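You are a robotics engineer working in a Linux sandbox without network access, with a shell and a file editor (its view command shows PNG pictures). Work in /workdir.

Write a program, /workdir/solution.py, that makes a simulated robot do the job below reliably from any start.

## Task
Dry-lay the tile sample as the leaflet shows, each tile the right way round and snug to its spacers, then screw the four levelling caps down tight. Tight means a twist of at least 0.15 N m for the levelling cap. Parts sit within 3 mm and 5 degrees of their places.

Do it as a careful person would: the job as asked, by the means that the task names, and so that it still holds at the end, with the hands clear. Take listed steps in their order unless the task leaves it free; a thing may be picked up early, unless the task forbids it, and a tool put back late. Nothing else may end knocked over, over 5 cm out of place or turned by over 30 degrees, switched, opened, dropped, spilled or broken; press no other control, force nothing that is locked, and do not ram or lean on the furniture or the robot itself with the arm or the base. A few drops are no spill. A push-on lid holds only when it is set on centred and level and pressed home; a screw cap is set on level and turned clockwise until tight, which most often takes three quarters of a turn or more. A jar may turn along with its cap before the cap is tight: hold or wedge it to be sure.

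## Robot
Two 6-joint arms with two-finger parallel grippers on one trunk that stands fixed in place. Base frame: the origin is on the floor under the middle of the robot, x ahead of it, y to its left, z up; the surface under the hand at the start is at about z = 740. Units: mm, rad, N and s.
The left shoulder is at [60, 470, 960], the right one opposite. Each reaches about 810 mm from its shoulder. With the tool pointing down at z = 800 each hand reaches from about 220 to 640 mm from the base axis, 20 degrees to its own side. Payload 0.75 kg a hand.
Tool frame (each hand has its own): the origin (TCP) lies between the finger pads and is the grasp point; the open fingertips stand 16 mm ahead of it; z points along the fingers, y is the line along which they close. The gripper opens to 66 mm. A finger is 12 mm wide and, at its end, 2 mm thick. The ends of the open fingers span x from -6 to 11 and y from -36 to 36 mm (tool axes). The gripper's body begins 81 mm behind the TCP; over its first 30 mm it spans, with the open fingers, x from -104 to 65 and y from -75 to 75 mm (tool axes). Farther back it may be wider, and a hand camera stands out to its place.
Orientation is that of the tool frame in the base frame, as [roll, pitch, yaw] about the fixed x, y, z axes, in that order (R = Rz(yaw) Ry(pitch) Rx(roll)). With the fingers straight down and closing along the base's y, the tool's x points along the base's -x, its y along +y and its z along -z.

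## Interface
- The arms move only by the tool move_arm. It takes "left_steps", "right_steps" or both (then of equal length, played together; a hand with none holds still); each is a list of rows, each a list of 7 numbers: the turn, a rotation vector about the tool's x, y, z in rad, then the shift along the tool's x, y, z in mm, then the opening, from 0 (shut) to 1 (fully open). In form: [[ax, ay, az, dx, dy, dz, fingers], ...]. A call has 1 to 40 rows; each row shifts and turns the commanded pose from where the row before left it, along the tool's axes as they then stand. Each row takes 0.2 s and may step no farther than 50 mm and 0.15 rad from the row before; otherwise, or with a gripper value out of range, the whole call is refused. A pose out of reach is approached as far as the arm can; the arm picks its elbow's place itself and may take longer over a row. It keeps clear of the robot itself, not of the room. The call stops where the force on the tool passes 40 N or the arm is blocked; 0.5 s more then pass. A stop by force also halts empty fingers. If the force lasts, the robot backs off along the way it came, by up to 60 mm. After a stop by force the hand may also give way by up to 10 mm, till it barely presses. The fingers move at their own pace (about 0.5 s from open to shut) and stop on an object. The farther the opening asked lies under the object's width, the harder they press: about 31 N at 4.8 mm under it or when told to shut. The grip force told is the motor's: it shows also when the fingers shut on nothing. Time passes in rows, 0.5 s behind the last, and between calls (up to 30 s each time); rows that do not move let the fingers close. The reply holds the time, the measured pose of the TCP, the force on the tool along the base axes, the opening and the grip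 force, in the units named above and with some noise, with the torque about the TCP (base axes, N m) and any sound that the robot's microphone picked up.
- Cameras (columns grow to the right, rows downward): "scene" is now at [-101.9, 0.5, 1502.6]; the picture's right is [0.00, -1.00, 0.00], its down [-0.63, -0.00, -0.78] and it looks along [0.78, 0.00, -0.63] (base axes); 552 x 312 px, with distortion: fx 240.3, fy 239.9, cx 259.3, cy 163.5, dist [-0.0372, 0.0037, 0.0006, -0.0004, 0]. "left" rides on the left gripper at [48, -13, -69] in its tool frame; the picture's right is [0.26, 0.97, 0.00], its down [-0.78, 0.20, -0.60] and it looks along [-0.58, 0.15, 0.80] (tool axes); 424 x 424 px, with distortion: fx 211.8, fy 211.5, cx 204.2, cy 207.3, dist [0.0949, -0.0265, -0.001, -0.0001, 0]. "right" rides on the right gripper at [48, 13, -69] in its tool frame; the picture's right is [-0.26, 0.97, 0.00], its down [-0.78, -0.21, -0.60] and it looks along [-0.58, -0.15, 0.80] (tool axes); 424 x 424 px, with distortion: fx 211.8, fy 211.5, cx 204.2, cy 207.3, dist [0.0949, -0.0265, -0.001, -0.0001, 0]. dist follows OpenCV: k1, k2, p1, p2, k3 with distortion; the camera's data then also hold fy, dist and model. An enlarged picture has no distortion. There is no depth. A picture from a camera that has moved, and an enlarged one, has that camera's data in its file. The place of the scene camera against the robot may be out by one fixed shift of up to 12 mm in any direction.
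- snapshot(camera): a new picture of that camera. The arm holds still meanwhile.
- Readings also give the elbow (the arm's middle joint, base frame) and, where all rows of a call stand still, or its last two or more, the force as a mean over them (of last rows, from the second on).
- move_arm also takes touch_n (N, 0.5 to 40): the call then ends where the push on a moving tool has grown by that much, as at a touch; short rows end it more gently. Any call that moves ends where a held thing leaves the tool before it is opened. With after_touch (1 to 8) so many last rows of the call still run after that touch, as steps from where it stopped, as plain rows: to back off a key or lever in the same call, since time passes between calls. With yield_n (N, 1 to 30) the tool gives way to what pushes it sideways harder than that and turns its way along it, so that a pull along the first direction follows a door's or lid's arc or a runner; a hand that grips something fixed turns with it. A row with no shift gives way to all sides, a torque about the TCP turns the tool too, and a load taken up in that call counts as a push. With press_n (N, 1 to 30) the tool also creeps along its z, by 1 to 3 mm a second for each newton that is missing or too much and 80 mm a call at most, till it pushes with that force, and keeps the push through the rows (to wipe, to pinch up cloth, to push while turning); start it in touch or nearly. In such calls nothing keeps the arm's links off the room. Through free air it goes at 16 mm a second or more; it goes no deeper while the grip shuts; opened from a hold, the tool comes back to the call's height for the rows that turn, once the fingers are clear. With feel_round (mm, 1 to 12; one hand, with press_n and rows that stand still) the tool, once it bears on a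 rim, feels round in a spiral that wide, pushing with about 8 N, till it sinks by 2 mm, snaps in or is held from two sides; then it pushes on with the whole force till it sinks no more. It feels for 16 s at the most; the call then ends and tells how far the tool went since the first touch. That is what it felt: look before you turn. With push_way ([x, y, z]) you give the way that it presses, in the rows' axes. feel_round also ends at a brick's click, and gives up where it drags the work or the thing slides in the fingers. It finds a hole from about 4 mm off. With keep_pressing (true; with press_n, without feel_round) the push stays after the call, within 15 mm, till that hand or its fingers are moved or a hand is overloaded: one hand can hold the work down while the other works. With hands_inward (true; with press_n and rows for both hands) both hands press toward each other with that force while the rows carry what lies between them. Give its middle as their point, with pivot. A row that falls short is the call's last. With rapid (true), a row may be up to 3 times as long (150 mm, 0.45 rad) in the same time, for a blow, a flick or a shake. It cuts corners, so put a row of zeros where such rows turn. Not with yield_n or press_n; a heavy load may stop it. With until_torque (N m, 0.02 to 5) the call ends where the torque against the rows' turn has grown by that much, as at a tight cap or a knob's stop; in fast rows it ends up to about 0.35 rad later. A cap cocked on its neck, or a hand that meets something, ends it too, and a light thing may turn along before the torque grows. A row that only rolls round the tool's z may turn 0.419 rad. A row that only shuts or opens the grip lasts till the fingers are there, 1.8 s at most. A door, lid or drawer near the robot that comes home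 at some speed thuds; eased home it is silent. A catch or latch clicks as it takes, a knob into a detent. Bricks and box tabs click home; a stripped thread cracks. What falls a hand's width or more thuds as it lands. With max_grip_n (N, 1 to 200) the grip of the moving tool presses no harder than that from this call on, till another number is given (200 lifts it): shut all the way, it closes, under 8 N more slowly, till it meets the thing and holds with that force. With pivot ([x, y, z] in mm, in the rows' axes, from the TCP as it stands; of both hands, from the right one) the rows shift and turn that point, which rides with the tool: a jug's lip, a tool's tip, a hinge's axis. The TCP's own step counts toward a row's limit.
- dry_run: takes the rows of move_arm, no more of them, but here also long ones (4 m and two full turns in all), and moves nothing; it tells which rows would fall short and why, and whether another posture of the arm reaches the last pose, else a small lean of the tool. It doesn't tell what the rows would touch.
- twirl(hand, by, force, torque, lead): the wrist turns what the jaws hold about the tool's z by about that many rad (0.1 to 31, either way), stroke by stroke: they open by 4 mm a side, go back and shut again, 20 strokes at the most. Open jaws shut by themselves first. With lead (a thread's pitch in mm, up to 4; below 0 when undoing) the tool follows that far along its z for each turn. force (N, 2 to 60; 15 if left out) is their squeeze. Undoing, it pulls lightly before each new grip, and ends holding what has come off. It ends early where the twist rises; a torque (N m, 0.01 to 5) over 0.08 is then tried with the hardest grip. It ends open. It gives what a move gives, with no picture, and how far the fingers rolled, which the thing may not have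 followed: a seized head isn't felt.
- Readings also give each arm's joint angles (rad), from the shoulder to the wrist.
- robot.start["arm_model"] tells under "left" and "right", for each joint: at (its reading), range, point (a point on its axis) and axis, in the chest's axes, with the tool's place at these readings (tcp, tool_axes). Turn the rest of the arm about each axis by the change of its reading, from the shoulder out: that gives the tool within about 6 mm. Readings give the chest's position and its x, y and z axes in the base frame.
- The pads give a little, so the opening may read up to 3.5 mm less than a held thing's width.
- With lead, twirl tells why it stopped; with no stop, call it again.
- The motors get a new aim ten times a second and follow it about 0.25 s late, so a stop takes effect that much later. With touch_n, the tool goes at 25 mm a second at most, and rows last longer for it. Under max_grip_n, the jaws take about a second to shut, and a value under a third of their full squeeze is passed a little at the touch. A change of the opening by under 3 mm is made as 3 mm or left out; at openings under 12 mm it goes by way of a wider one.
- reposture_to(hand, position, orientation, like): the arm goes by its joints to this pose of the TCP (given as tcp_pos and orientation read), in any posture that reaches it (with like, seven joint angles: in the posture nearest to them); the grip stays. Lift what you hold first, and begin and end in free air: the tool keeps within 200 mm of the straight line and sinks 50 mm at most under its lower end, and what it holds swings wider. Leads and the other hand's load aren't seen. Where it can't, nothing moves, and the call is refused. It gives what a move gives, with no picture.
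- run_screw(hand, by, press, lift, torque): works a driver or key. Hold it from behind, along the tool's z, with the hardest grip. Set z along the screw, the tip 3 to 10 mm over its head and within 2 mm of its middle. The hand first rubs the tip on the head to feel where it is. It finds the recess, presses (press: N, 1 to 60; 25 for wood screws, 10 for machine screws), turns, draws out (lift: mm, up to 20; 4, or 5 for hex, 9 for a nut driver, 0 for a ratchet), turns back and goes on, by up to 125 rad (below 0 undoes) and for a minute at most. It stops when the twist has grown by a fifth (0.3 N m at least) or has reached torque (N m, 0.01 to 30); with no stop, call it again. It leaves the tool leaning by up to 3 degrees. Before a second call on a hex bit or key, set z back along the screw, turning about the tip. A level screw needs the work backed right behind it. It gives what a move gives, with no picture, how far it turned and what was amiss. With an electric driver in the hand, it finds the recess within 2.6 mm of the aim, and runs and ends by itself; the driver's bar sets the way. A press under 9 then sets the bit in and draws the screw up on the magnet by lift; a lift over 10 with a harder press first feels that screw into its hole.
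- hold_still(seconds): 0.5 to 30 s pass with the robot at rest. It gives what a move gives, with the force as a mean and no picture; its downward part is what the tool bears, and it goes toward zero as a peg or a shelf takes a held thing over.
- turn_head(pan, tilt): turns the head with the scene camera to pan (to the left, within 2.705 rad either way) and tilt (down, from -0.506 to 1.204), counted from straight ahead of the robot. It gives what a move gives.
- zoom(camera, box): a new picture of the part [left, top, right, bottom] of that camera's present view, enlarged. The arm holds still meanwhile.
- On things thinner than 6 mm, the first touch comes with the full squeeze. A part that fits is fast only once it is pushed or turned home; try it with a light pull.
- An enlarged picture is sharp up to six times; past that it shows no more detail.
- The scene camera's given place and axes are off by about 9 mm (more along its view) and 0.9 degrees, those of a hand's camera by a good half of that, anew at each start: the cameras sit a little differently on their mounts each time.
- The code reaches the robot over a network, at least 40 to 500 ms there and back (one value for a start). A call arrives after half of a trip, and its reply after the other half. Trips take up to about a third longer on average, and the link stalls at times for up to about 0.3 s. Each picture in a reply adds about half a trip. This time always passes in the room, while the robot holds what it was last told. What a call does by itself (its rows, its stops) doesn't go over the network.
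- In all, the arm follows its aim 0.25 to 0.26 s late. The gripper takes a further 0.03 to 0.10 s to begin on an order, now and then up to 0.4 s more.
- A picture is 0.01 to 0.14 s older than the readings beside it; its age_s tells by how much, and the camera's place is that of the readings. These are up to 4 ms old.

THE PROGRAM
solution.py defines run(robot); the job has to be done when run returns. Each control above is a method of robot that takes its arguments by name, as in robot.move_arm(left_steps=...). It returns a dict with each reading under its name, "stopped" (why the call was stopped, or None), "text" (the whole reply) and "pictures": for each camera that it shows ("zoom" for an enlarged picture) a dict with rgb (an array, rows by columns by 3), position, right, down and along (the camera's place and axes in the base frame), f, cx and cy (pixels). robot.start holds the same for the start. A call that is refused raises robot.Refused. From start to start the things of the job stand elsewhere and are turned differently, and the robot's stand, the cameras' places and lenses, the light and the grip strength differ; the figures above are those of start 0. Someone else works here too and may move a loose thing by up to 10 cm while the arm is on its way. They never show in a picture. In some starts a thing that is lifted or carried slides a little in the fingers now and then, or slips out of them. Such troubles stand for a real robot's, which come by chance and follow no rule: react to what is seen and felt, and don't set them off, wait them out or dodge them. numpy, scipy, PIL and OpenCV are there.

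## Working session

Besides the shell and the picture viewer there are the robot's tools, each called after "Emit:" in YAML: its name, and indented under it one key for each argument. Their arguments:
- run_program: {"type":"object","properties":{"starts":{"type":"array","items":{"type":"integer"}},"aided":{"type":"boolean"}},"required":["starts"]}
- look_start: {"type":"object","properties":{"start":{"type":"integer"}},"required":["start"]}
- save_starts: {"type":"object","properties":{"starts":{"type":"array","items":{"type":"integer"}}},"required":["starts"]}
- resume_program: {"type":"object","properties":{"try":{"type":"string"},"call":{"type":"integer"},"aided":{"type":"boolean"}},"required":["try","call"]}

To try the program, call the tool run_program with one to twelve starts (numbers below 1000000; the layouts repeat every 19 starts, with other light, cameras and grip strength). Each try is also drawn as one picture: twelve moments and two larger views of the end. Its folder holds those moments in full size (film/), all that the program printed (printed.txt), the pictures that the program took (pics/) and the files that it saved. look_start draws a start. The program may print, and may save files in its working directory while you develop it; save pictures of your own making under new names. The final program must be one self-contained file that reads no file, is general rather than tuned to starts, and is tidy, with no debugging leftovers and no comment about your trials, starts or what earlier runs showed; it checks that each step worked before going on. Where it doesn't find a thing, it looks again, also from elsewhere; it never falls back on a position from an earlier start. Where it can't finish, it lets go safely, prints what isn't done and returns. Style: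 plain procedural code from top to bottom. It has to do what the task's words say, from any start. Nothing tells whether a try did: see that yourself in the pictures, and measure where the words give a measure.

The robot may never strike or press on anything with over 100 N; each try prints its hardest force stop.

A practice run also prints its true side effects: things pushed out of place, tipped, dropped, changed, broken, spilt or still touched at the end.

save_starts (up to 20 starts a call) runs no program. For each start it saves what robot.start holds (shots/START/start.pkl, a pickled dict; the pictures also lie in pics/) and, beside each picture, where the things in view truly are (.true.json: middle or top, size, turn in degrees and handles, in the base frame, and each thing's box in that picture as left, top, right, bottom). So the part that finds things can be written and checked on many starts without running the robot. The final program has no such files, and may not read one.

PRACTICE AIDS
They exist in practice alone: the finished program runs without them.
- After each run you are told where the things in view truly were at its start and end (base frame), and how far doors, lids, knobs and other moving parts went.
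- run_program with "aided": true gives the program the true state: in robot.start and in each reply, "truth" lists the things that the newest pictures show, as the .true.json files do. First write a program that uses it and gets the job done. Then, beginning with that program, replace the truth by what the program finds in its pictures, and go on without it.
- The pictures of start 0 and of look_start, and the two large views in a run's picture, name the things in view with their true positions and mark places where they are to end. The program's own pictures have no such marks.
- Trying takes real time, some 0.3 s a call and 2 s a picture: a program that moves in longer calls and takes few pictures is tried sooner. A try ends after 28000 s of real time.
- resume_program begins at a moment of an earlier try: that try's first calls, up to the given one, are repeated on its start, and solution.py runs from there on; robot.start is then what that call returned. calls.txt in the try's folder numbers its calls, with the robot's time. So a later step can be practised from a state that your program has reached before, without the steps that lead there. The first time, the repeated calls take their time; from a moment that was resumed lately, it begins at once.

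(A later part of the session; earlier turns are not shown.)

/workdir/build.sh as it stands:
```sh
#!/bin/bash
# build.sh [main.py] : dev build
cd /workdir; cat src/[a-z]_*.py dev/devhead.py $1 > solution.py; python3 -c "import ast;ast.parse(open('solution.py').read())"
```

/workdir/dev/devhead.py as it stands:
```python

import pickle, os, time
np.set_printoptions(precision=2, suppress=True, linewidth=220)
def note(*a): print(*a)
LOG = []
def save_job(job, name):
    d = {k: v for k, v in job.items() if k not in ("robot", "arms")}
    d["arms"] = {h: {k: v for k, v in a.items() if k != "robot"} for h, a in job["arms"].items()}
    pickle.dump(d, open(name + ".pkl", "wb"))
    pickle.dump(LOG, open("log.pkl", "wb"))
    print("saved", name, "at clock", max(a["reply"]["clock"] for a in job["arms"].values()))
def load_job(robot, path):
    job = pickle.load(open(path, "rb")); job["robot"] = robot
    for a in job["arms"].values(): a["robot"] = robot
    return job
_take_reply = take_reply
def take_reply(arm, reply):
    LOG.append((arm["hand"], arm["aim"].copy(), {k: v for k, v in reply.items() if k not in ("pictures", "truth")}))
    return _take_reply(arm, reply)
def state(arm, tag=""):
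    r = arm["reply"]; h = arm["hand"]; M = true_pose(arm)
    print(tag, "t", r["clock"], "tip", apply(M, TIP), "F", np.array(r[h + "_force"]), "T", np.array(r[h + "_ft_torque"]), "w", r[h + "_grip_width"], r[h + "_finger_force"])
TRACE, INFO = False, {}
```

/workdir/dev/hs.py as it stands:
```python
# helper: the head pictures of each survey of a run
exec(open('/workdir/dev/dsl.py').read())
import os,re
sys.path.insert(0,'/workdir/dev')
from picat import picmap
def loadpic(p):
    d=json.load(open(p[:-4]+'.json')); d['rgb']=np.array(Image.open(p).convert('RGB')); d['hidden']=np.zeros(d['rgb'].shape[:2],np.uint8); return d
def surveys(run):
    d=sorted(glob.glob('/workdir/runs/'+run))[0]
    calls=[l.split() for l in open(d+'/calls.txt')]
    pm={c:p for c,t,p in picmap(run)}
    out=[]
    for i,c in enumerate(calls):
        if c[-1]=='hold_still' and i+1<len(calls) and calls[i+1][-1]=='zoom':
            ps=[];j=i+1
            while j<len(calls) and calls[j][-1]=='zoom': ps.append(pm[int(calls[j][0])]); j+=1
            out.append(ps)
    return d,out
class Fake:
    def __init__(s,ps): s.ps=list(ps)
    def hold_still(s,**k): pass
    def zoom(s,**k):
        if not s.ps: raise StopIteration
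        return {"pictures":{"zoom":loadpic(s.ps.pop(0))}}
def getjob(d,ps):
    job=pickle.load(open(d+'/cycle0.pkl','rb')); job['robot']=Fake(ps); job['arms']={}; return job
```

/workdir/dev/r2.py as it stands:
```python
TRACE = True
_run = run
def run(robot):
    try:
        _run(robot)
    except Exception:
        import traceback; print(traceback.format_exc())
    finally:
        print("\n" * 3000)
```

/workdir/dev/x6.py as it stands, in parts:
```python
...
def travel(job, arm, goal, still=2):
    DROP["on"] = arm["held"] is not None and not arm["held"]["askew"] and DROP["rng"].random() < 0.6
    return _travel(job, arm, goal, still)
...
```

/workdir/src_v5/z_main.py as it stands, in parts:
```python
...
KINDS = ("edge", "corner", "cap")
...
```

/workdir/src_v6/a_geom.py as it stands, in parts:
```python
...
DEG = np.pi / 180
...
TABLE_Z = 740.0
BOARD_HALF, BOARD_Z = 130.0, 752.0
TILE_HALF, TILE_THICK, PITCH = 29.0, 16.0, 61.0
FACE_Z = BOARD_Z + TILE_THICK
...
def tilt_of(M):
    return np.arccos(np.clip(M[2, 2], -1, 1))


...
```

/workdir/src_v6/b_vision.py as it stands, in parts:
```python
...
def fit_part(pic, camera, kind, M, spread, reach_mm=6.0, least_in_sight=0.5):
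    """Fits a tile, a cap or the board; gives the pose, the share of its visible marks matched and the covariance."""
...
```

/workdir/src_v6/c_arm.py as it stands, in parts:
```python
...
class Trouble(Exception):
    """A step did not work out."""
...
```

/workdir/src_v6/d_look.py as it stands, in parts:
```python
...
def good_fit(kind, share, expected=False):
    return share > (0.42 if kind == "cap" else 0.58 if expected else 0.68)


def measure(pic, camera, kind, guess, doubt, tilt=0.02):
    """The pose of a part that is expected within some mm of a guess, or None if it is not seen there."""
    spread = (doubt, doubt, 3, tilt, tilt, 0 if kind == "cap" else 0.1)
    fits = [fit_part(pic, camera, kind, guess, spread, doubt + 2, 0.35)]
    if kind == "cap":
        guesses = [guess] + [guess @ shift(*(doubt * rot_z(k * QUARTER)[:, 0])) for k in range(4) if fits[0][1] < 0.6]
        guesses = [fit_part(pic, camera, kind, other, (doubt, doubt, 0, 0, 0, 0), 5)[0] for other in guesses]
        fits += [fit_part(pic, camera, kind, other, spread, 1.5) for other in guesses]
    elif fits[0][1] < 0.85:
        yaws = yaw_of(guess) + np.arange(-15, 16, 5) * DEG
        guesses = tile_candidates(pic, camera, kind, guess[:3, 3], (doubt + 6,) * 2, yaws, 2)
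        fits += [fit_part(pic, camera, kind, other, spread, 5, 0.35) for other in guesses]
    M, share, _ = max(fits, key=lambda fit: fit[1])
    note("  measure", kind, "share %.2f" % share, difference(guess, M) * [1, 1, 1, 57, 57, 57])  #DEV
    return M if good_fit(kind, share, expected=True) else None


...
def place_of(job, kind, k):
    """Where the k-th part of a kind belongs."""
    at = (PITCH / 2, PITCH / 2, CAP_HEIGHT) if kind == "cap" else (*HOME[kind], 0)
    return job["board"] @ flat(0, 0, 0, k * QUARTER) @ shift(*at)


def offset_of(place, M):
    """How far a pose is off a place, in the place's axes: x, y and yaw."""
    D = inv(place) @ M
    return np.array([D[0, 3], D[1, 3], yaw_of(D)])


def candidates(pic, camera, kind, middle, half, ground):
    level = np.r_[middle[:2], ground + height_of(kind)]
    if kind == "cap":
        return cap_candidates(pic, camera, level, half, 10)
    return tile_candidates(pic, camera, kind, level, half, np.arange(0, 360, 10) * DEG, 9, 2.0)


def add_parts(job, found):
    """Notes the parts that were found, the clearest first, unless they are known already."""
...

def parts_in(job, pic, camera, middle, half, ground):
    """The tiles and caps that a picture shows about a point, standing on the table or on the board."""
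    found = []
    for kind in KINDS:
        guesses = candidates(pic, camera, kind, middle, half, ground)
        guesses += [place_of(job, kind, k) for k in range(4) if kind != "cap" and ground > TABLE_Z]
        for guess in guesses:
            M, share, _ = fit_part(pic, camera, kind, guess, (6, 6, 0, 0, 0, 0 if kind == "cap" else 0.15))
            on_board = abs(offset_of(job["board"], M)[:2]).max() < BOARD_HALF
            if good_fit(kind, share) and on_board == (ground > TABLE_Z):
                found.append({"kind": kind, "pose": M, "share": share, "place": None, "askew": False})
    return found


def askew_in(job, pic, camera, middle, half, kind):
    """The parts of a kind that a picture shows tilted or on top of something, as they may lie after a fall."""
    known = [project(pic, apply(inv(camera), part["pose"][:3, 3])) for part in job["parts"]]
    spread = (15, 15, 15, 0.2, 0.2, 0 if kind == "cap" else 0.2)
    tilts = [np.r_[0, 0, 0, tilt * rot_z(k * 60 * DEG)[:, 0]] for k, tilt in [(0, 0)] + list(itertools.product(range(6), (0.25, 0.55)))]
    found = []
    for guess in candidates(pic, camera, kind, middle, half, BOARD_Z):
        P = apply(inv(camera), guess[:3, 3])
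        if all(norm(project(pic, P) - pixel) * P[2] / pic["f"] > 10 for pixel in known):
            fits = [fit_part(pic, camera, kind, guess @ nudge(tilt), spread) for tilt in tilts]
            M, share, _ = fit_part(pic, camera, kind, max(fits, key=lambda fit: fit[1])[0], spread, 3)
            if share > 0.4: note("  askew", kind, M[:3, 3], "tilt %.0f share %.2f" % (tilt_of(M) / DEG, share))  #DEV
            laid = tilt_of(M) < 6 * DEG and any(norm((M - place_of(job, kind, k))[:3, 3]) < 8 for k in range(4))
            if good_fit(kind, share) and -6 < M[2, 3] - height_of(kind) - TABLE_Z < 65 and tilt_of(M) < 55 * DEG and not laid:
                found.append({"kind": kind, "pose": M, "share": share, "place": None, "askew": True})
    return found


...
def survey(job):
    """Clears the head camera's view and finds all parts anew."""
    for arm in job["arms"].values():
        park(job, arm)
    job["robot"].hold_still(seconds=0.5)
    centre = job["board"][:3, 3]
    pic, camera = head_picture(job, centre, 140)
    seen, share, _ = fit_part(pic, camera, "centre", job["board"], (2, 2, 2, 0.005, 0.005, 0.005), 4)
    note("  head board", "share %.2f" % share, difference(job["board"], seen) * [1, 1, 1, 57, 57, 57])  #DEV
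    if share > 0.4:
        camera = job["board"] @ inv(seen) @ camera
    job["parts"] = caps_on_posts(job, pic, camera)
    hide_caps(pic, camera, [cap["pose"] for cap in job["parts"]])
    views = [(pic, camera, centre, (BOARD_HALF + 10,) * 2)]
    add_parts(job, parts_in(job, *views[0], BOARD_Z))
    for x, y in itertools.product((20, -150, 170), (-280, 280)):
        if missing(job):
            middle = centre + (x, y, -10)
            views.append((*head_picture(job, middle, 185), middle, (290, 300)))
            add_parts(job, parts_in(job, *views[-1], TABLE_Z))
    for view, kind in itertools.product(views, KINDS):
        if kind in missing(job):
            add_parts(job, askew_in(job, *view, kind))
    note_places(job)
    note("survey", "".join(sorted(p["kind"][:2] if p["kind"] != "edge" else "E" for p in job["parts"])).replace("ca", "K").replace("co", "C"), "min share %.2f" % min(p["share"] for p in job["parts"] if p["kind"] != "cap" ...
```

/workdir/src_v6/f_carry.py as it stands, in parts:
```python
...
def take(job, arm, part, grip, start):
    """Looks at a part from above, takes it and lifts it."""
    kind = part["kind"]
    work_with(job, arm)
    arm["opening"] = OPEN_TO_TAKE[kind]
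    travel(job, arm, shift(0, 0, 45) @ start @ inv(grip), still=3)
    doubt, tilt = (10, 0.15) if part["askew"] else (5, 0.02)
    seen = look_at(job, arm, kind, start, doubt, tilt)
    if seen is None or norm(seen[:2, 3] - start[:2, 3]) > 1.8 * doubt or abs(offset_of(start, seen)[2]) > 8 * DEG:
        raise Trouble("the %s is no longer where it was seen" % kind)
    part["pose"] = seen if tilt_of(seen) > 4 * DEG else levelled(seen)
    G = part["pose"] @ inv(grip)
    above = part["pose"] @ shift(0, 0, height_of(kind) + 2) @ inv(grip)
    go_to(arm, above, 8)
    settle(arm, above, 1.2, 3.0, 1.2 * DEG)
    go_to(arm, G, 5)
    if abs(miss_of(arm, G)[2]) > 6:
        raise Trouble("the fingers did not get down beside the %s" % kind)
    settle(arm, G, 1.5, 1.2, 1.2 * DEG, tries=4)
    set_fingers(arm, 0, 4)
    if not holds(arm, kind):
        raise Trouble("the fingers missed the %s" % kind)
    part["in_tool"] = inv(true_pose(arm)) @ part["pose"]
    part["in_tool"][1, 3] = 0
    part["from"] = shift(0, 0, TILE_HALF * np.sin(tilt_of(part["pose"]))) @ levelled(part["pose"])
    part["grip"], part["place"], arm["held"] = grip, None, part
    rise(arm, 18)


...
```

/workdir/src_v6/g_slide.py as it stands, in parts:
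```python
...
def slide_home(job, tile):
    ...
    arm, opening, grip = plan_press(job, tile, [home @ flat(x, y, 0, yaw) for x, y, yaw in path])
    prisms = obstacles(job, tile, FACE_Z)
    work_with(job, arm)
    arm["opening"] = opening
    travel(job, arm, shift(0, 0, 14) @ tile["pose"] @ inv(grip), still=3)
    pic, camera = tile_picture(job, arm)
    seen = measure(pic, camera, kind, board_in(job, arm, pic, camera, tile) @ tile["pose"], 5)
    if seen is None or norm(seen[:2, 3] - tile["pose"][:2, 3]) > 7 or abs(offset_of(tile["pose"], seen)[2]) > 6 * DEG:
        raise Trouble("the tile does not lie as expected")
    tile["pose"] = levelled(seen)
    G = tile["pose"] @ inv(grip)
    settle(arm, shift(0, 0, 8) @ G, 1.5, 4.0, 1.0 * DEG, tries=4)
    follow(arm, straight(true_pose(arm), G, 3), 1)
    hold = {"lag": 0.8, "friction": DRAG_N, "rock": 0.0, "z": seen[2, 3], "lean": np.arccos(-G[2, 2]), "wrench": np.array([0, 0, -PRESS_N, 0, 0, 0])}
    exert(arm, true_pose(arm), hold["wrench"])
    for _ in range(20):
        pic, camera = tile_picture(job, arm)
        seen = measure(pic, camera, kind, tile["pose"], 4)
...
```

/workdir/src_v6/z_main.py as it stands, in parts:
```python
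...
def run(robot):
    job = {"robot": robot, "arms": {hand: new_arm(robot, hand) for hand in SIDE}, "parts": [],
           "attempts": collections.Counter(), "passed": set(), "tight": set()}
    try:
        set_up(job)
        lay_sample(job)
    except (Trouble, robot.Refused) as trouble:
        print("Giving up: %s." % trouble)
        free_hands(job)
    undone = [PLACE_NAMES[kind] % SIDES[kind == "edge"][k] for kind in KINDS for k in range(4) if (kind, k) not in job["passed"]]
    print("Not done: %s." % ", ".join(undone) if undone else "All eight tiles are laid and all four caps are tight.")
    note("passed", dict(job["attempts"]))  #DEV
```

```bash
cd /workdir && python3 - <<'E'
import re
p='src/d_look.py'; s=open(p).read()
old=s[s.index('def parts_in('):s.index('def askew_in(')]
new='''def ground_under(job, kind, M):
    """The level on which a part stands there; a cap within the pattern stands on the tiles."""
    out = abs(offset_of(job["board"], M)[:2]).max()
    return TABLE_Z if out > BOARD_HALF else FACE_Z if kind == "cap" and out < PITCH + TILE_HALF else BOARD_Z


def parts_in(job, pic, camera, middle, half, ground, kinds=KINDS):
    """The parts that a picture shows standing on a level about a point.

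    A cap has no business on the board, and a tile that a hand's camera did not confirm may lie on top of something.
    """
    found = []
    for kind in kinds:
        guesses = candidates(pic, camera, kind, middle, half, ground)
        guesses += [place_of(job, kind, k) for k in range(4) if kind != "cap" and ground > TABLE_Z]
        for guess in guesses:
            M, share, _ = fit_part(pic, camera, kind, guess, (6, 6, 0, 0, 0, 0 if kind == "cap" else 0.15))
            if good_fit(kind, share) and ground_under(job, kind, M) == ground:
                askew = kind == "cap" and ground > TABLE_Z
                if kind != "cap" and any(norm(M[:3, 3] - point) < 5 for point in job["unconfirmed"]):
                    free = fit_part(pic, camera, kind, M, (25, 25, 25, 0.2, 0.2, 0.2), 3)[0]
                    note("  free", kind, free[:3, 3] - M[:3, 3], tilt_of(free) / DEG)  #DEV
                    askew = free[2, 3] - M[2, 3] > 5 or tilt_of(free) > 2.5 * DEG
                    M = free if askew else M
                found.append({"kind": kind, "pose": M, "share": share, "place": None, "askew": askew})
    return found


'''
s=s.replace(old,new)
s=s.replace('''    add_parts(job, parts_in(job, *views[0], BOARD_Z))
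''','''    add_parts(job, parts_in(job, *views[0], BOARD_Z) + parts_in(job, *views[0], FACE_Z, ["cap"]))
''')
s=s.replace('''    spread = (doubt, doubt, 3, tilt, tilt,''','''    spread = (doubt, doubt, max(3, doubt - 2), tilt, tilt,''')
s=s.replace('''            if share > 0.4: note("  askew", kind, M[:3, 3], "tilt %.0f share %.2f" % (tilt_of(M) / DEG, share))  #DEV
''','')
open(p,'w').write(s)
p='src/f_carry.py'; s=open(p).read()
s=s.replace('''        raise Trouble("the %s is no longer where it was seen" % kind)
''','''        job["unconfirmed"].append(start[:3, 3])
        raise Trouble("the %s is no longer where it was seen" % kind)
''')
open(p,'w').write(s)
p='src/g_slide.py'; s=open(p).read()
s=s.replace('''        raise Trouble("the tile does not lie as expected")
''','''        job["unconfirmed"].append(tile["pose"][:3, 3])
        raise Trouble("the tile does not lie as expected")
''')
open(p,'w').write(s)
p='src/z_main.py'; s=open(p).read()
s=s.replace('''"parts": [],
           "attempts"''','''"parts": [], "unconfirmed": [],
           "attempts"''')
open(p,'w').write(s)
E
cat > dev/f2.py <<'E'
exec(open('/workdir/dev/hs.py').read())
def note(*a): print(*a) if a[0] in('survey','  free') else None
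run=sys.argv[1]; d,S=surveys(run)
for n in map(int,sys.argv[2:]):
    job=getjob(d,S[n]); job['unconfirmed']=[np.array([491.7,78,768])]
    try: survey(job)
    except StopIteration: print('ran out of pictures')
    for p in job['parts']:
        if p['askew']: print(p['kind'],p['pose'][:3,3],tilt_of(p['pose'])/DEG,p['share'])
E
python3 dev/f2.py 043_start11 -1 2>&1 | cut -c1-250; python3 dev/f2.py 043_start7 -1 | cut -c1-250; grep "TRUTH" runs/043_start7/printed.txt | tail -3;  grep "TRUTH" runs/043_start11/printed.txt | tail -2; grep "^board" runs/043_start{7,11}/printed.txt
```

```text
  free edge [-6.8  -0.82  8.8 ] 3.587902249939532
survey EEEKKKKCCCC min share 1.00 ASKEW edge [484.  74. 777.] 4 e0(-0.0 -0.3 -0.1)
edge [484.08  74.42 776.8 ] 3.587902249939532 1.0
survey EEEEKKKKCCC min share 0.99 ASKEW cap [ 577. -101.  796.] 0 e0(0.0 -0.5 -0.1) e1(-0.1 -0.6 0.1) e2(0.3 0.0 -0.7) e3(-0.2 0.6 0.0) c0(-0.0 -0.1 0.5) c1(-0.3 -0.4 0.2) c2(-0.6 -0.0 0.3)
cap [ 576.92 -101.19  796.  ] 0.0 0.7857142857142857
TRUTH edge tile [460.0, 106.0, 762.0] 4
TRUTH edge tile [452.0, 86.0, 777.0] 4
runs/043_start7/printed.txt:board [521.12 -23.51 762.07] 0.286099084865528 0.9294871794871795
runs/043_start11/printed.txt:board [506.89 -41.94 783.28] -0.4638501487077868 0.9230769230769231
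```

```bash
cd /workdir && sed -i 's/DROP\["rng"\].random() < 0.6/DROP["rng"].random() < 0.45/' dev/x6.py && ./build.sh dev/x6.py
```

```text
(no output)
```

Emit:
run_program:
  starts: [7,11,14,15]
  aided: true

```text
start 7: the program ran to its end; ended at 1668 s after 1025 calls; force stops 0; side effects: none; picture: runs/044_start7/film.png
truly, at the start (base frame, mm): edge tile middle [368.0, 139.0, 748.0], turned -114.0 degrees; corner tile middle [400.0, 303.0, 748.0], turned 13.0 degrees; edge tile middle [375.0, -381.0, 748.0], turned -158.0 degrees; corner tile middle [372.0, -196.0, 748.0], turned 177.0 degrees; edge tile middle [568.0, 351.0, 748.0], turned -150.0 degrees; corner tile middle [539.0, 162.0, 748.0], turned -178.0 degrees; edge tile middle [510.0, -211.0, 748.0], turned -94.0 degrees; corner tile middle [479.0, -375.0, 748.0], turned -48.0 degrees; levelling cap middle [603.0, 276.0, 754.0], turned 172.0 degrees; levelling cap middle [642.0, 174.0, 754.0], turned -117.0 degrees; levelling cap middle [610.0, -242.0, 754.0], turned 82.0 degrees; levelling cap middle [598.0, -330.0, 754.0], turned 47.0 degrees
truly, at the end (base frame, mm): edge tile middle [491.0, 31.0, 760.0], turned 0.0 degrees; corner tile middle [551.0, 30.0, 760.0], turned 0.0 degrees; edge tile middle [490.0, -91.0, 760.0], turned 180.0 degrees; corner tile middle [429.0, -91.0, 760.0], turned 180.0 degrees; edge tile middle [429.0, -31.0, 760.0], turned 90.0 degrees; corner tile middle [429.0, 30.0, 760.0], turned 91.0 degrees; edge tile middle [551.0, -31.0, 760.0], turned -90.0 degrees; corner tile middle [551.0, -91.0, 760.0], turned -90.0 degrees; levelling cap middle [520.0, 0.0, 782.0], turned 98.0 degrees; levelling cap middle [587.0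, 149.0, 757.0], turned 175.0 degrees; levelling cap middle [460.0, 0.0, 782.0], turned 129.0 degrees; levelling cap middle [520.0, -61.0, 782.0], turned 39.0 degrees

start 11: the program ran to its end; ended at 1731 s after 992 calls; force stops 0; side effects: none; picture: runs/044_start11/film.png
truly, at the start (base frame, mm): edge tile middle [382.0, 210.0, 748.0], turned -22.0 degrees; corner tile middle [437.0, 409.0, 748.0], turned 67.0 degrees; edge tile middle [414.0, -426.0, 748.0], turned 89.0 degrees; corner tile middle [382.0, -244.0, 748.0], turned -40.0 degrees; edge tile middle [392.0, 307.0, 748.0], turned -156.0 degrees; corner tile middle [492.0, 168.0, 748.0], turned -142.0 degrees; edge tile middle [481.0, -256.0, 748.0], turned 5.0 degrees; corner tile middle [505.0, -396.0, 748.0], turned -2.0 degrees; levelling cap middle [517.0, 382.0, 754.0], turned -173.0 degrees; levelling cap middle [688.0, 240.0, 754.0], turned -138.0 degrees; levelling cap middle [588.0, -241.0, 754.0], turned -129.0 degrees; levelling cap middle [585.0, -423.0, 754.0], turned -49.0 degrees
truly, at the end (base frame, mm): edge tile middle [491.0, 31.0, 760.0], turned 0.0 degrees; corner tile middle [428.0, 30.0, 760.0], turned 90.0 degrees; edge tile middle [490.0, -91.0, 760.0], turned 180.0 degrees; corner tile middle [429.0, -92.0, 760.0], turned -180.0 degrees; edge tile middle [429.0, -31.0, 760.0], turned 90.0 degrees; corner tile middle [551.0, 30.0, 760.0], turned -1.0 degrees; edge tile middle [551.0, -31.0, 760.0], turned -90.0 degrees; corner tile middle [551.0, -91.0, 760.0], turned -89.0 degrees; levelling cap middle [520.0, -61.0, 782.0], turned -124.0 degrees; levelling cap middle [460.0, 0.0, 782.0], turned 171.0 degrees; levelling cap middle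 [520.0, 0.0, 782.0], turned -90.0 degrees; levelling cap middle [734.0, -334.0, 757.0], turned -145.0 degrees

start 14: the program ran to its end; ended at 1357 s after 817 calls; force stops 0; side effects: none; picture: runs/044_start14/film.png
truly, at the start (base frame, mm): edge tile middle [406.0, 184.0, 748.0], turned -68.0 degrees; corner tile middle [411.0, 447.0, 748.0], turned -86.0 degrees; edge tile middle [463.0, -357.0, 748.0], turned 35.0 degrees; corner tile middle [407.0, -143.0, 748.0], turned -24.0 degrees; edge tile middle [576.0, 403.0, 748.0], turned 170.0 degrees; corner tile middle [573.0, 235.0, 748.0], turned -65.0 degrees; edge tile middle [508.0, -159.0, 748.0], turned 3.0 degrees; corner tile middle [567.0, -274.0, 748.0], turned -155.0 degrees; levelling cap middle [671.0, 372.0, 754.0], turned -95.0 degrees; levelling cap middle [711.0, 225.0, 754.0], turned -51.0 degrees; levelling cap middle [638.0, -173.0, 754.0], turned 155.0 degrees; levelling cap middle [649.0, -283.0, 754.0], turned -129.0 degrees
truly, at the end (base frame, mm): edge tile middle [540.0, 81.0, 760.0], turned 0.0 degrees; corner tile middle [479.0, 80.0, 760.0], turned 90.0 degrees; edge tile middle [540.0, -41.0, 760.0], turned -180.0 degrees; corner tile middle [479.0, -41.0, 760.0], turned 180.0 degrees; edge tile middle [479.0, 20.0, 760.0], turned 90.0 degrees; corner tile middle [601.0, 80.0, 760.0], turned -1.0 degrees; edge tile middle [601.0, 19.0, 760.0], turned -90.0 degrees; corner tile middle [601.0, -41.0, 760.0], turned -89.0 degrees; levelling cap middle [683.0, 163.0, 756.0], turned -155.0 degrees; levelling cap middle [571.0, 50.0, 782.0], turned -71.0 degrees; levelling cap middle [638.0, -173.0, 754.0], turned 155.0 degrees; levelling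 cap middle [649.0, -283.0, 754.0], turned -129.0 degrees

start 15: the program ran to its end; ended at 1921 s after 958 calls; force stops 0; side effects: none; picture: runs/044_start15/film.png
truly, at the start (base frame, mm): edge tile middle [360.0, 216.0, 748.0], turned -95.0 degrees; corner tile middle [357.0, 329.0, 748.0], turned -123.0 degrees; edge tile middle [337.0, -394.0, 748.0], turned 138.0 degrees; corner tile middle [330.0, -284.0, 748.0], turned 66.0 degrees; edge tile middle [545.0, 356.0, 748.0], turned -15.0 degrees; corner tile middle [480.0, 166.0, 748.0], turned 134.0 degrees; edge tile middle [449.0, -201.0, 748.0], turned 166.0 degrees; corner tile middle [450.0, -364.0, 748.0], turned 59.0 degrees; levelling cap middle [592.0, 272.0, 754.0], turned 140.0 degrees; levelling cap middle [621.0, 192.0, 754.0], turned -96.0 degrees; levelling cap middle [614.0, -215.0, 754.0], turned 145.0 degrees; levelling cap middle [597.0, -326.0, 754.0], turned -65.0 degrees
truly, at the end (base frame, mm): edge tile middle [429.0, -31.0, 760.0], turned 90.0 degrees; corner tile middle [551.0, 30.0, 760.0], turned 0.0 degrees; edge tile middle [490.0, -91.0, 760.0], turned -180.0 degrees; corner tile middle [551.0, -91.0, 760.0], turned -89.0 degrees; edge tile middle [490.0, 31.0, 760.0], turned 1.0 degrees; corner tile middle [429.0, 30.0, 760.0], turned 91.0 degrees; edge tile middle [551.0, -30.0, 760.0], turned -90.0 degrees; corner tile middle [429.0, -91.0, 760.0], turned 180.0 degrees; levelling cap middle [521.0, 0.0, 782.0], turned 68.0 degrees; levelling cap middle [621.0, 192.0, 754.0], turned -96.0 degrees; levelling cap middle [574.0, -141.0, 769.0], turned -165.0 degrees; levelling cap middle [520.0, -61.0, 782.0], turned -100.0 degrees
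```

```bash
cd /workdir; for s in 7 11 14 15; do echo == $s; grep -a "DROPPED\|TRUTH\|Giving\|Not done\|All eight\|Traceback\|  free" runs/044_start$s/printed.txt | uniq | cut -c1-110 | awk 'NR<=26'; grep -a "Trying" runs/044_start$s/printed.txt | sort | uniq -c; done
```

```text
== 7
DROPPED edge [577.08 -52.77 800.98]
DROPPED edge [475.5   84.79 780.46]
TRUTH edge tile [422.0, 103.0, 760.0] 22
DROPPED edge [ 432.73 -345.02  780.57]
DROPPED corner [463.35  51.63 808.23]
DROPPED cap [ 624.34 -240.52  795.49]
DROPPED cap [561.3   13.64 822.69]
TRUTH levelling cap [587.0, 149.0, 757.0] 98
Giving up: stuck.
Not done: tightening the near right cap.
      6 Trying anew: dropped on purpose.
      3 Trying anew: the cap is no longer where it was seen.
== 11
DROPPED edge [605.04 -99.45 811.33]
DROPPED edge [458.62 129.45 779.08]
DROPPED edge [463.22 126.86 782.45]
DROPPED edge [ 515.86 -118.22  796.39]
DROPPED edge [456.09 229.08 781.29]
DROPPED corner [ 573.56 -329.74  783.25]
DROPPED corner [450.92  34.96 797.8 ]
DROPPED cap [ 568.72 -110.93  817.79]
DROPPED cap [550.75 -79.3  812.96]
TRUTH levelling cap [734.0, -334.0, 757.0] 98
Giving up: stuck.
Not done: tightening the near right cap.
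      9 Trying anew: dropped on purpose.
      1 Trying anew: no loose cap was found.
      1 Trying anew: the right arm was stopped: stopped in row 4 (right hand): the held thing left the tool; the commanded pose is now the measured one.
== 14
DROPPED edge [649.42 279.36 786.88]
DROPPED edge [657.24 190.98 786.17]
DROPPED corner [491.32 313.91 780.65]
DROPPED corner [499.26 192.75 779.19]
DROPPED corner [473.33  84.65 807.59]
DROPPED corner [483.86 -44.92 810.47]
TRUTH corner tile [474.0, -48.0, 768.0] 16
DROPPED cap [596.63  71.52 813.52]
TRUTH levelling cap [622.0, 196.0, 757.0] 98
DROPPED cap [605.79  68.08 818.44]
TRUTH levelling cap [622.0, 196.0, 757.0] 98
TRUTH levelling cap [683.0, 163.0, 756.0] 97
Giving up: stuck.
Not done: tightening the far left cap, tightening the near left cap, tightening the near right cap, tightening
      8 Trying anew: dropped on purpose.
      1 Trying anew: the tile does not lie as expected.
== 15
DROPPED edge [379.86  64.92 781.42]
DROPPED edge [408.68   9.86 808.76]
DROPPED corner [ 406.68 -104.5   806.31]
DROPPED cap [526.22 -71.47 819.62]
TRUTH levelling cap [572.0, -143.0, 766.0] 0
DROPPED cap [507.72 -55.61 809.79]
DROPPED cap [503.7  -45.73 827.03]
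TRUTH levelling cap [574.0, -141.0, 769.0] 98
Giving up: stuck.
Not done: tightening the near left cap, tightening the near right cap.
      6 Trying anew: dropped on purpose.
      3 Trying anew: the cap is no longer where it was seen.
```

```bash
cd /workdir && ./build.sh dev/r2.py
```

```text
(no output)
```

Emit:
run_program:
  starts: [5,10,0,12,17,30,33,34]
  aided: true

```text
start 5: the program ran to its end; ended at 1673 s after 1052 calls; force stops 0; side effects: none; picture: runs/045_start5/film.png
truly, at the start (base frame, mm): edge tile middle [435.0, 120.0, 748.0], turned -44.0 degrees; corner tile middle [512.0, 308.0, 748.0], turned -91.0 degrees; edge tile middle [404.0, -504.0, 748.0], turned 77.0 degrees; corner tile middle [390.0, -330.0, 748.0], turned 35.0 degrees; edge tile middle [426.0, 215.0, 748.0], turned -172.0 degrees; corner tile middle [554.0, 162.0, 748.0], turned -5.0 degrees; edge tile middle [537.0, -331.0, 748.0], turned 60.0 degrees; corner tile middle [510.0, -451.0, 748.0], turned -154.0 degrees; levelling cap middle [607.0, 334.0, 754.0], turned -64.0 degrees; levelling cap middle [558.0, 84.0, 754.0], turned -37.0 degrees; levelling cap middle [663.0, -248.0, 754.0], turned 63.0 degrees; levelling cap middle [729.0, -368.0, 754.0], turned -161.0 degrees
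truly, at the end (base frame, mm): edge tile middle [479.0, -80.0, 760.0], turned 90.0 degrees; corner tile middle [601.0, -19.0, 760.0], turned 0.0 degrees; edge tile middle [541.0, -141.0, 760.0], turned -180.0 degrees; corner tile middle [479.0, -141.0, 760.0], turned 180.0 degrees; edge tile middle [539.0, -19.0, 760.0], turned 1.0 degrees; corner tile middle [479.0, -19.0, 760.0], turned 90.0 degrees; edge tile middle [601.0, -80.0, 760.0], turned -90.0 degrees; corner tile middle [601.0, -141.0, 760.0], turned -90.0 degrees; levelling cap middle [510.0, -110.0, 782.0], turned -90.0 degrees; levelling cap middle [510.0, -50.0, 782.0], turned -18.0 degrees; levelling cap middle [570.0, -50.0, 782.0], turned 111.0 degrees; levelling cap middle [570.0, -110.0, 782.0], turned -128.0 degrees

start 10: the program ran to its end; ended at 1928 s after 960 calls; force stops 0; side effects: none; picture: runs/045_start10/film.png
truly, at the start (base frame, mm): edge tile middle [358.0, 186.0, 748.0], turned 146.0 degrees; corner tile middle [365.0, 330.0, 748.0], turned -38.0 degrees; edge tile middle [370.0, -387.0, 748.0], turned -30.0 degrees; corner tile middle [362.0, -235.0, 748.0], turned -108.0 degrees; edge tile middle [492.0, 328.0, 748.0], turned 78.0 degrees; corner tile middle [482.0, 198.0, 748.0], turned -108.0 degrees; edge tile middle [556.0, -254.0, 748.0], turned -111.0 degrees; corner tile middle [553.0, -380.0, 748.0], turned 130.0 degrees; levelling cap middle [611.0, 369.0, 754.0], turned 13.0 degrees; levelling cap middle [645.0, 209.0, 754.0], turned 16.0 degrees; levelling cap middle [635.0, -251.0, 754.0], turned 47.0 degrees; levelling cap middle [691.0, -322.0, 754.0], turned -20.0 degrees
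truly, at the end (base frame, mm): edge tile middle [429.0, -30.0, 760.0], turned 90.0 degrees; corner tile middle [429.0, 30.0, 760.0], turned 91.0 degrees; edge tile middle [490.0, -91.0, 760.0], turned -180.0 degrees; corner tile middle [551.0, -91.0, 760.0], turned -89.0 degrees; edge tile middle [490.0, 31.0, 760.0], turned 0.0 degrees; corner tile middle [551.0, 31.0, 760.0], turned 0.0 degrees; edge tile middle [551.0, -30.0, 760.0], turned -90.0 degrees; corner tile middle [429.0, -91.0, 760.0], turned 180.0 degrees; levelling cap middle [520.0, 0.0, 782.0], turned -68.0 degrees; levelling cap middle [460.0, 0.0, 782.0], turned -43.0 degrees; levelling cap middle [520.0, -61.0, 782.0], turned 99.0 degrees; levelling cap middle [459.0, -61.0, 782.0], turned 42.0 degrees

start 0: the program ran to its end; ended at 1926 s after 1025 calls; force stops 0; side effects: none; picture: runs/045_start0/film.png
truly, at the start (base frame, mm): edge tile middle [435.0, 218.0, 748.0], turned 168.0 degrees; corner tile middle [401.0, 310.0, 748.0], turned 108.0 degrees; edge tile middle [408.0, -304.0, 748.0], turned 94.0 degrees; corner tile middle [421.0, -198.0, 748.0], turned 124.0 degrees; edge tile middle [672.0, 394.0, 748.0], turned -53.0 degrees; corner tile middle [533.0, 260.0, 748.0], turned -163.0 degrees; edge tile middle [546.0, -146.0, 748.0], turned 166.0 degrees; corner tile middle [488.0, -306.0, 748.0], turned 93.0 degrees; levelling cap middle [700.0, 286.0, 754.0], turned -130.0 degrees; levelling cap middle [625.0, 209.0, 754.0], turned 114.0 degrees; levelling cap middle [558.0, -285.0, 754.0], turned 114.0 degrees; levelling cap middle [657.0, -233.0, 754.0], turned -34.0 degrees
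truly, at the end (base frame, mm): edge tile middle [601.0, 20.0, 760.0], turned -90.0 degrees; corner tile middle [601.0, 81.0, 760.0], turned 0.0 degrees; edge tile middle [479.0, 19.0, 760.0], turned 90.0 degrees; corner tile middle [479.0, -41.0, 760.0], turned 180.0 degrees; edge tile middle [541.0, 81.0, 760.0], turned -1.0 degrees; corner tile middle [479.0, 80.0, 760.0], turned 90.0 degrees; edge tile middle [540.0, -41.0, 760.0], turned 180.0 degrees; corner tile middle [601.0, -41.0, 760.0], turned -90.0 degrees; levelling cap middle [510.0, -11.0, 782.0], turned -166.0 degrees; levelling cap middle [571.0, 50.0, 782.0], turned 100.0 degrees; levelling cap middle [510.0, 50.0, 782.0], turned 65.0 degrees; levelling cap middle [570.0, -11.0, 782.0], turned -65.0 degrees

start 12: the program ran to its end; ended at 1752 s after 1058 calls; force stops 0; side effects: none; picture: runs/045_start12/film.png
truly, at the start (base frame, mm): edge tile middle [384.0, 160.0, 748.0], turned -17.0 degrees; corner tile middle [367.0, 291.0, 748.0], turned 86.0 degrees; edge tile middle [392.0, -388.0, 748.0], turned -57.0 degrees; corner tile middle [445.0, -292.0, 748.0], turned 89.0 degrees; edge tile middle [564.0, 204.0, 748.0], turned 89.0 degrees; corner tile middle [481.0, 212.0, 748.0], turned 70.0 degrees; edge tile middle [527.0, -283.0, 748.0], turned 0.0 degrees; corner tile middle [502.0, -392.0, 748.0], turned 62.0 degrees; levelling cap middle [648.0, 272.0, 754.0], turned -114.0 degrees; levelling cap middle [548.0, 71.0, 754.0], turned -40.0 degrees; levelling cap middle [727.0, -294.0, 754.0], turned 140.0 degrees; levelling cap middle [620.0, -339.0, 754.0], turned 113.0 degrees
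truly, at the end (base frame, mm): edge tile middle [540.0, -20.0, 760.0], turned 0.0 degrees; corner tile middle [479.0, -141.0, 760.0], turned 180.0 degrees; edge tile middle [540.0, -141.0, 760.0], turned 180.0 degrees; corner tile middle [479.0, -20.0, 760.0], turned 90.0 degrees; edge tile middle [479.0, -80.0, 760.0], turned 90.0 degrees; corner tile middle [601.0, -20.0, 760.0], turned 0.0 degrees; edge tile middle [601.0, -81.0, 760.0], turned -90.0 degrees; corner tile middle [601.0, -141.0, 760.0], turned -89.0 degrees; levelling cap middle [509.0, -50.0, 782.0], turned -179.0 degrees; levelling cap middle [509.0, -111.0, 782.0], turned 4.0 degrees; levelling cap middle [570.0, -111.0, 782.0], turned 169.0 degrees; levelling cap middle [570.0, -50.0, 782.0], turned 111.0 degrees

start 17: the program ran to its end; ended at 1698 s after 1019 calls; force stops 0; side effects: none; picture: runs/045_start17/film.png
truly, at the start (base frame, mm): edge tile middle [414.0, 321.0, 748.0], turned 156.0 degrees; corner tile middle [382.0, 418.0, 748.0], turned -68.0 degrees; edge tile middle [477.0, -410.0, 748.0], turned 79.0 degrees; corner tile middle [392.0, -175.0, 748.0], turned 113.0 degrees; edge tile middle [559.0, 373.0, 748.0], turned -47.0 degrees; corner tile middle [563.0, 264.0, 748.0], turned -101.0 degrees; edge tile middle [576.0, -184.0, 748.0], turned -77.0 degrees; corner tile middle [554.0, -315.0, 748.0], turned -79.0 degrees; levelling cap middle [675.0, 368.0, 754.0], turned 174.0 degrees; levelling cap middle [656.0, 194.0, 754.0], turned 26.0 degrees; levelling cap middle [637.0, -273.0, 754.0], turned -169.0 degrees; levelling cap middle [725.0, -349.0, 754.0], turned 72.0 degrees
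truly, at the end (base frame, mm): edge tile middle [541.0, 81.0, 760.0], turned 0.0 degrees; corner tile middle [480.0, 81.0, 760.0], turned 89.0 degrees; edge tile middle [540.0, -41.0, 760.0], turned -180.0 degrees; corner tile middle [601.0, -41.0, 760.0], turned -90.0 degrees; edge tile middle [601.0, 20.0, 760.0], turned -90.0 degrees; corner tile middle [601.0, 81.0, 760.0], turned -1.0 degrees; edge tile middle [479.0, 20.0, 760.0], turned 90.0 degrees; corner tile middle [479.0, -40.0, 760.0], turned 179.0 degrees; levelling cap middle [510.0, 50.0, 782.0], turned 98.0 degrees; levelling cap middle [570.0, 50.0, 782.0], turned -5.0 degrees; levelling cap middle [570.0, -10.0, 782.0], turned 177.0 degrees; levelling cap middle [510.0, -10.0, 782.0], turned 115.0 degrees

start 30: the program ran to its end; ended at 1729 s after 1023 calls; force stops 0; side effects: none; picture: runs/045_start30/film.png
truly, at the start (base frame, mm): edge tile middle [382.0, 210.0, 748.0], turned -22.0 degrees; corner tile middle [437.0, 409.0, 748.0], turned 67.0 degrees; edge tile middle [414.0, -426.0, 748.0], turned 89.0 degrees; corner tile middle [382.0, -244.0, 748.0], turned -40.0 degrees; edge tile middle [392.0, 308.0, 748.0], turned -156.0 degrees; corner tile middle [492.0, 169.0, 748.0], turned -142.0 degrees; edge tile middle [481.0, -256.0, 748.0], turned 5.0 degrees; corner tile middle [505.0, -396.0, 748.0], turned -2.0 degrees; levelling cap middle [516.0, 382.0, 754.0], turned -173.0 degrees; levelling cap middle [688.0, 240.0, 754.0], turned -138.0 degrees; levelling cap middle [588.0, -241.0, 754.0], turned -129.0 degrees; levelling cap middle [585.0, -423.0, 754.0], turned -49.0 degrees
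truly, at the end (base frame, mm): edge tile middle [490.0, 31.0, 760.0], turned 0.0 degrees; corner tile middle [430.0, 31.0, 760.0], turned 90.0 degrees; edge tile middle [490.0, -91.0, 760.0], turned -180.0 degrees; corner tile middle [429.0, -91.0, 760.0], turned -179.0 degrees; edge tile middle [428.0, -30.0, 760.0], turned 90.0 degrees; corner tile middle [551.0, 31.0, 760.0], turned 0.0 degrees; edge tile middle [551.0, -30.0, 760.0], turned -90.0 degrees; corner tile middle [551.0, -91.0, 760.0], turned -89.0 degrees; levelling cap middle [460.0, 0.0, 782.0], turned 115.0 degrees; levelling cap middle [460.0, -60.0, 782.0], turned 179.0 degrees; levelling cap middle [520.0, 0.0, 782.0], turned -79.0 degrees; levelling cap middle [520.0, -60.0, 782.0], turned -63.0 degrees

start 33: the program ran to its end; ended at 1749 s after 979 calls; force stops 0; side effects: none; picture: runs/045_start33/film.png
truly, at the start (base frame, mm): edge tile middle [406.0, 184.0, 748.0], turned -68.0 degrees; corner tile middle [411.0, 447.0, 748.0], turned -86.0 degrees; edge tile middle [463.0, -357.0, 748.0], turned 35.0 degrees; corner tile middle [407.0, -143.0, 748.0], turned -24.0 degrees; edge tile middle [576.0, 403.0, 748.0], turned 170.0 degrees; corner tile middle [573.0, 235.0, 748.0], turned -65.0 degrees; edge tile middle [508.0, -159.0, 748.0], turned 3.0 degrees; corner tile middle [567.0, -274.0, 748.0], turned -155.0 degrees; levelling cap middle [671.0, 372.0, 754.0], turned -95.0 degrees; levelling cap middle [711.0, 225.0, 754.0], turned -51.0 degrees; levelling cap middle [638.0, -173.0, 754.0], turned 155.0 degrees; levelling cap middle [649.0, -283.0, 754.0], turned -129.0 degrees
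truly, at the end (base frame, mm): edge tile middle [540.0, 81.0, 760.0], turned 0.0 degrees; corner tile middle [479.0, 80.0, 760.0], turned 90.0 degrees; edge tile middle [540.0, -41.0, 760.0], turned -180.0 degrees; corner tile middle [479.0, -41.0, 760.0], turned -180.0 degrees; edge tile middle [601.0, 20.0, 760.0], turned -90.0 degrees; corner tile middle [601.0, 80.0, 760.0], turned -1.0 degrees; edge tile middle [479.0, 19.0, 760.0], turned 90.0 degrees; corner tile middle [601.0, -41.0, 760.0], turned -90.0 degrees; levelling cap middle [571.0, 50.0, 782.0], turned -160.0 degrees; levelling cap middle [510.0, -11.0, 782.0], turned -95.0 degrees; levelling cap middle [570.0, -11.0, 782.0], turned 139.0 degrees; levelling cap middle [510.0, 50.0, 782.0], turned -125.0 degrees

start 34: the program ran to its end; ended at 1750 s after 1001 calls; force stops 0; side effects: none; picture: runs/045_start34/film.png
truly, at the start (base frame, mm): edge tile middle [360.0, 216.0, 748.0], turned -95.0 degrees; corner tile middle [357.0, 329.0, 748.0], turned -123.0 degrees; edge tile middle [337.0, -394.0, 748.0], turned 138.0 degrees; corner tile middle [330.0, -284.0, 748.0], turned 66.0 degrees; edge tile middle [545.0, 356.0, 748.0], turned -15.0 degrees; corner tile middle [480.0, 166.0, 748.0], turned 134.0 degrees; edge tile middle [449.0, -201.0, 748.0], turned 166.0 degrees; corner tile middle [450.0, -364.0, 748.0], turned 59.0 degrees; levelling cap middle [592.0, 272.0, 754.0], turned 140.0 degrees; levelling cap middle [621.0, 192.0, 754.0], turned -96.0 degrees; levelling cap middle [614.0, -215.0, 754.0], turned 145.0 degrees; levelling cap middle [597.0, -326.0, 754.0], turned -65.0 degrees; leaflet middle [800.0, 61.0, 873.0], turned -93.0 degrees
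truly, at the end (base frame, mm): edge tile middle [429.0, -30.0, 760.0], turned 91.0 degrees; corner tile middle [551.0, 30.0, 760.0], turned 0.0 degrees; edge tile middle [490.0, -91.0, 760.0], turned -180.0 degrees; corner tile middle [552.0, -90.0, 760.0], turned -89.0 degrees; edge tile middle [490.0, 30.0, 760.0], turned 0.0 degrees; corner tile middle [428.0, 30.0, 760.0], turned 91.0 degrees; edge tile middle [551.0, -30.0, 760.0], turned -90.0 degrees; corner tile middle [429.0, -91.0, 760.0], turned -180.0 degrees; levelling cap middle [520.0, 0.0, 782.0], turned 67.0 degrees; levelling cap middle [459.0, -61.0, 782.0], turned -112.0 degrees; levelling cap middle [460.0, 0.0, 782.0], turned -164.0 degrees; levelling cap middle [520.0, -61.0, 782.0], turned 21.0 degrees
```

```bash
cd /workdir; for s in 5 10 0 12 17 30 33 34; do echo == $s $(grep -a "^passed" runs/045_start$s/printed.txt | tr -d "'() " | cut -c7-200); grep -a "Trying\|Giving\|Not done\|Traceback\|ASKEW\|  free" runs/045_start$s/printed.txt | cut -c1-140 | sort | uniq -c; grep -a "^  stroke" runs/045_start$s/printed.txt | awk '$6>0.3{printf "%s:%s ",$2,$6}'; echo; done; grep -a -c "post over" runs/045_start*/printed.txt | tr '\n' ' '
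```

```text
== 5 {edge,0:2,edge,1:2,edge,3:2,edge,2:2,corner,0:2,corner,3:1,corner,1:1,corner,2:1,cap,0:1,cap,3:1,cap,1:1,cap,2:2}
52:0.43 5:0.42 45:0.45 15:0.48 62:0.45 5:0.45 66:0.36 5:0.37 
== 10 {edge,0:2,edge,1:1,edge,3:1,edge,2:1,corner,0:1,corner,3:1,corner,1:1,corner,2:2,cap,0:1,cap,3:1,cap,1:1,cap,2:2}
      1 Trying anew: the cap has turned too far in the fingers.
      1 Trying anew: the corner is no longer where it was seen.
57:0.49 5:0.50 62:0.42 5:0.53 60:0.38 5:0.56 62:0.37 5:0.40 
== 0 {edge,0:3,edge,1:2,edge,3:2,edge,2:1,corner,0:1,corner,3:1,corner,1:1,corner,2:1,cap,0:1,cap,3:2,cap,1:1,cap,2:1}
      1 Trying anew: the cap is no longer where it was seen.
69:0.41 5:0.37 57:0.41 5:0.37 70:0.43 9:0.39 59:0.36 5:0.41 
== 12 {edge,0:2,edge,1:2,tidying:1,edge,3:1,edge,2:1,corner,0:1,corner,3:1,corner,1:1,corner,2:2,cap,0:1,cap,3:1,cap,1:1,cap,2:2}
      1 survey EEEEKKKKCCCC min share 1.00 ASKEW edge [582. -25. 769.] 11 e0(0.0 -0.6 -0.3)
24:0.47 5:0.39 54:0.42 13:0.40 71:0.39 10:0.40 61:0.45 5:0.37 
== 17 {edge,0:2,edge,1:2,edge,3:2,edge,2:2,corner,0:1,corner,3:1,corner,1:1,corner,2:1,cap,0:1,cap,3:1,cap,1:1,cap,2:1}
      1 Trying anew: the edge is no longer where it was seen.
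80:0.40 5:0.39 60:0.37 5:0.45 69:0.37 9:0.39 51:0.36 21:0.36 5:0.41 
== 30 {edge,0:3,edge,1:1,edge,3:3,edge,2:2,corner,0:1,corner,3:1,corner,1:1,corner,2:1,cap,0:1,cap,3:1,cap,1:1,cap,2:1}
      1 Trying anew: the right arm was stopped: stopped in row 12 (right hand): the held thing left the tool; the commanded pose is now the measured
67:0.38 5:0.46 75:0.44 14:0.36 78:0.39 18:0.45 76:0.44 18:0.38 
== 33 {edge,0:2,edge,1:1,edge,3:1,edge,2:1,corner,0:1,corner,3:1,corner,1:1,corner,2:1,cap,0:1,cap,3:1,cap,1:1,cap,2:1}
59:0.45 5:0.79 69:0.38 7:0.37 54:0.49 5:0.52 53:0.57 5:0.40 
== 34 {edge,0:2,edge,1:2,edge,3:2,edge,2:2,corner,0:1,corner,3:1,corner,1:1,corner,2:1,cap,0:1,cap,3:1,cap,1:1,cap,2:1}
      1 Trying anew: the right arm was stopped: stopped in row 7 (right hand): the held thing left the tool; the commanded pose is now the measured 
64:0.36 7:0.55 49:0.36 5:0.38 57:0.41 5:0.51 66:0.40 7:0.36 
runs/045_start0/printed.txt:4 runs/045_start10/printed.txt:5 runs/045_start12/printed.txt:5 runs/045_start17/printed.txt:5 runs/045_start30/printed.txt:4 runs/045_start33/printed.txt:4 runs/045_start34/printed.txt:4 runs/045_start5/printed.txt:4 
```

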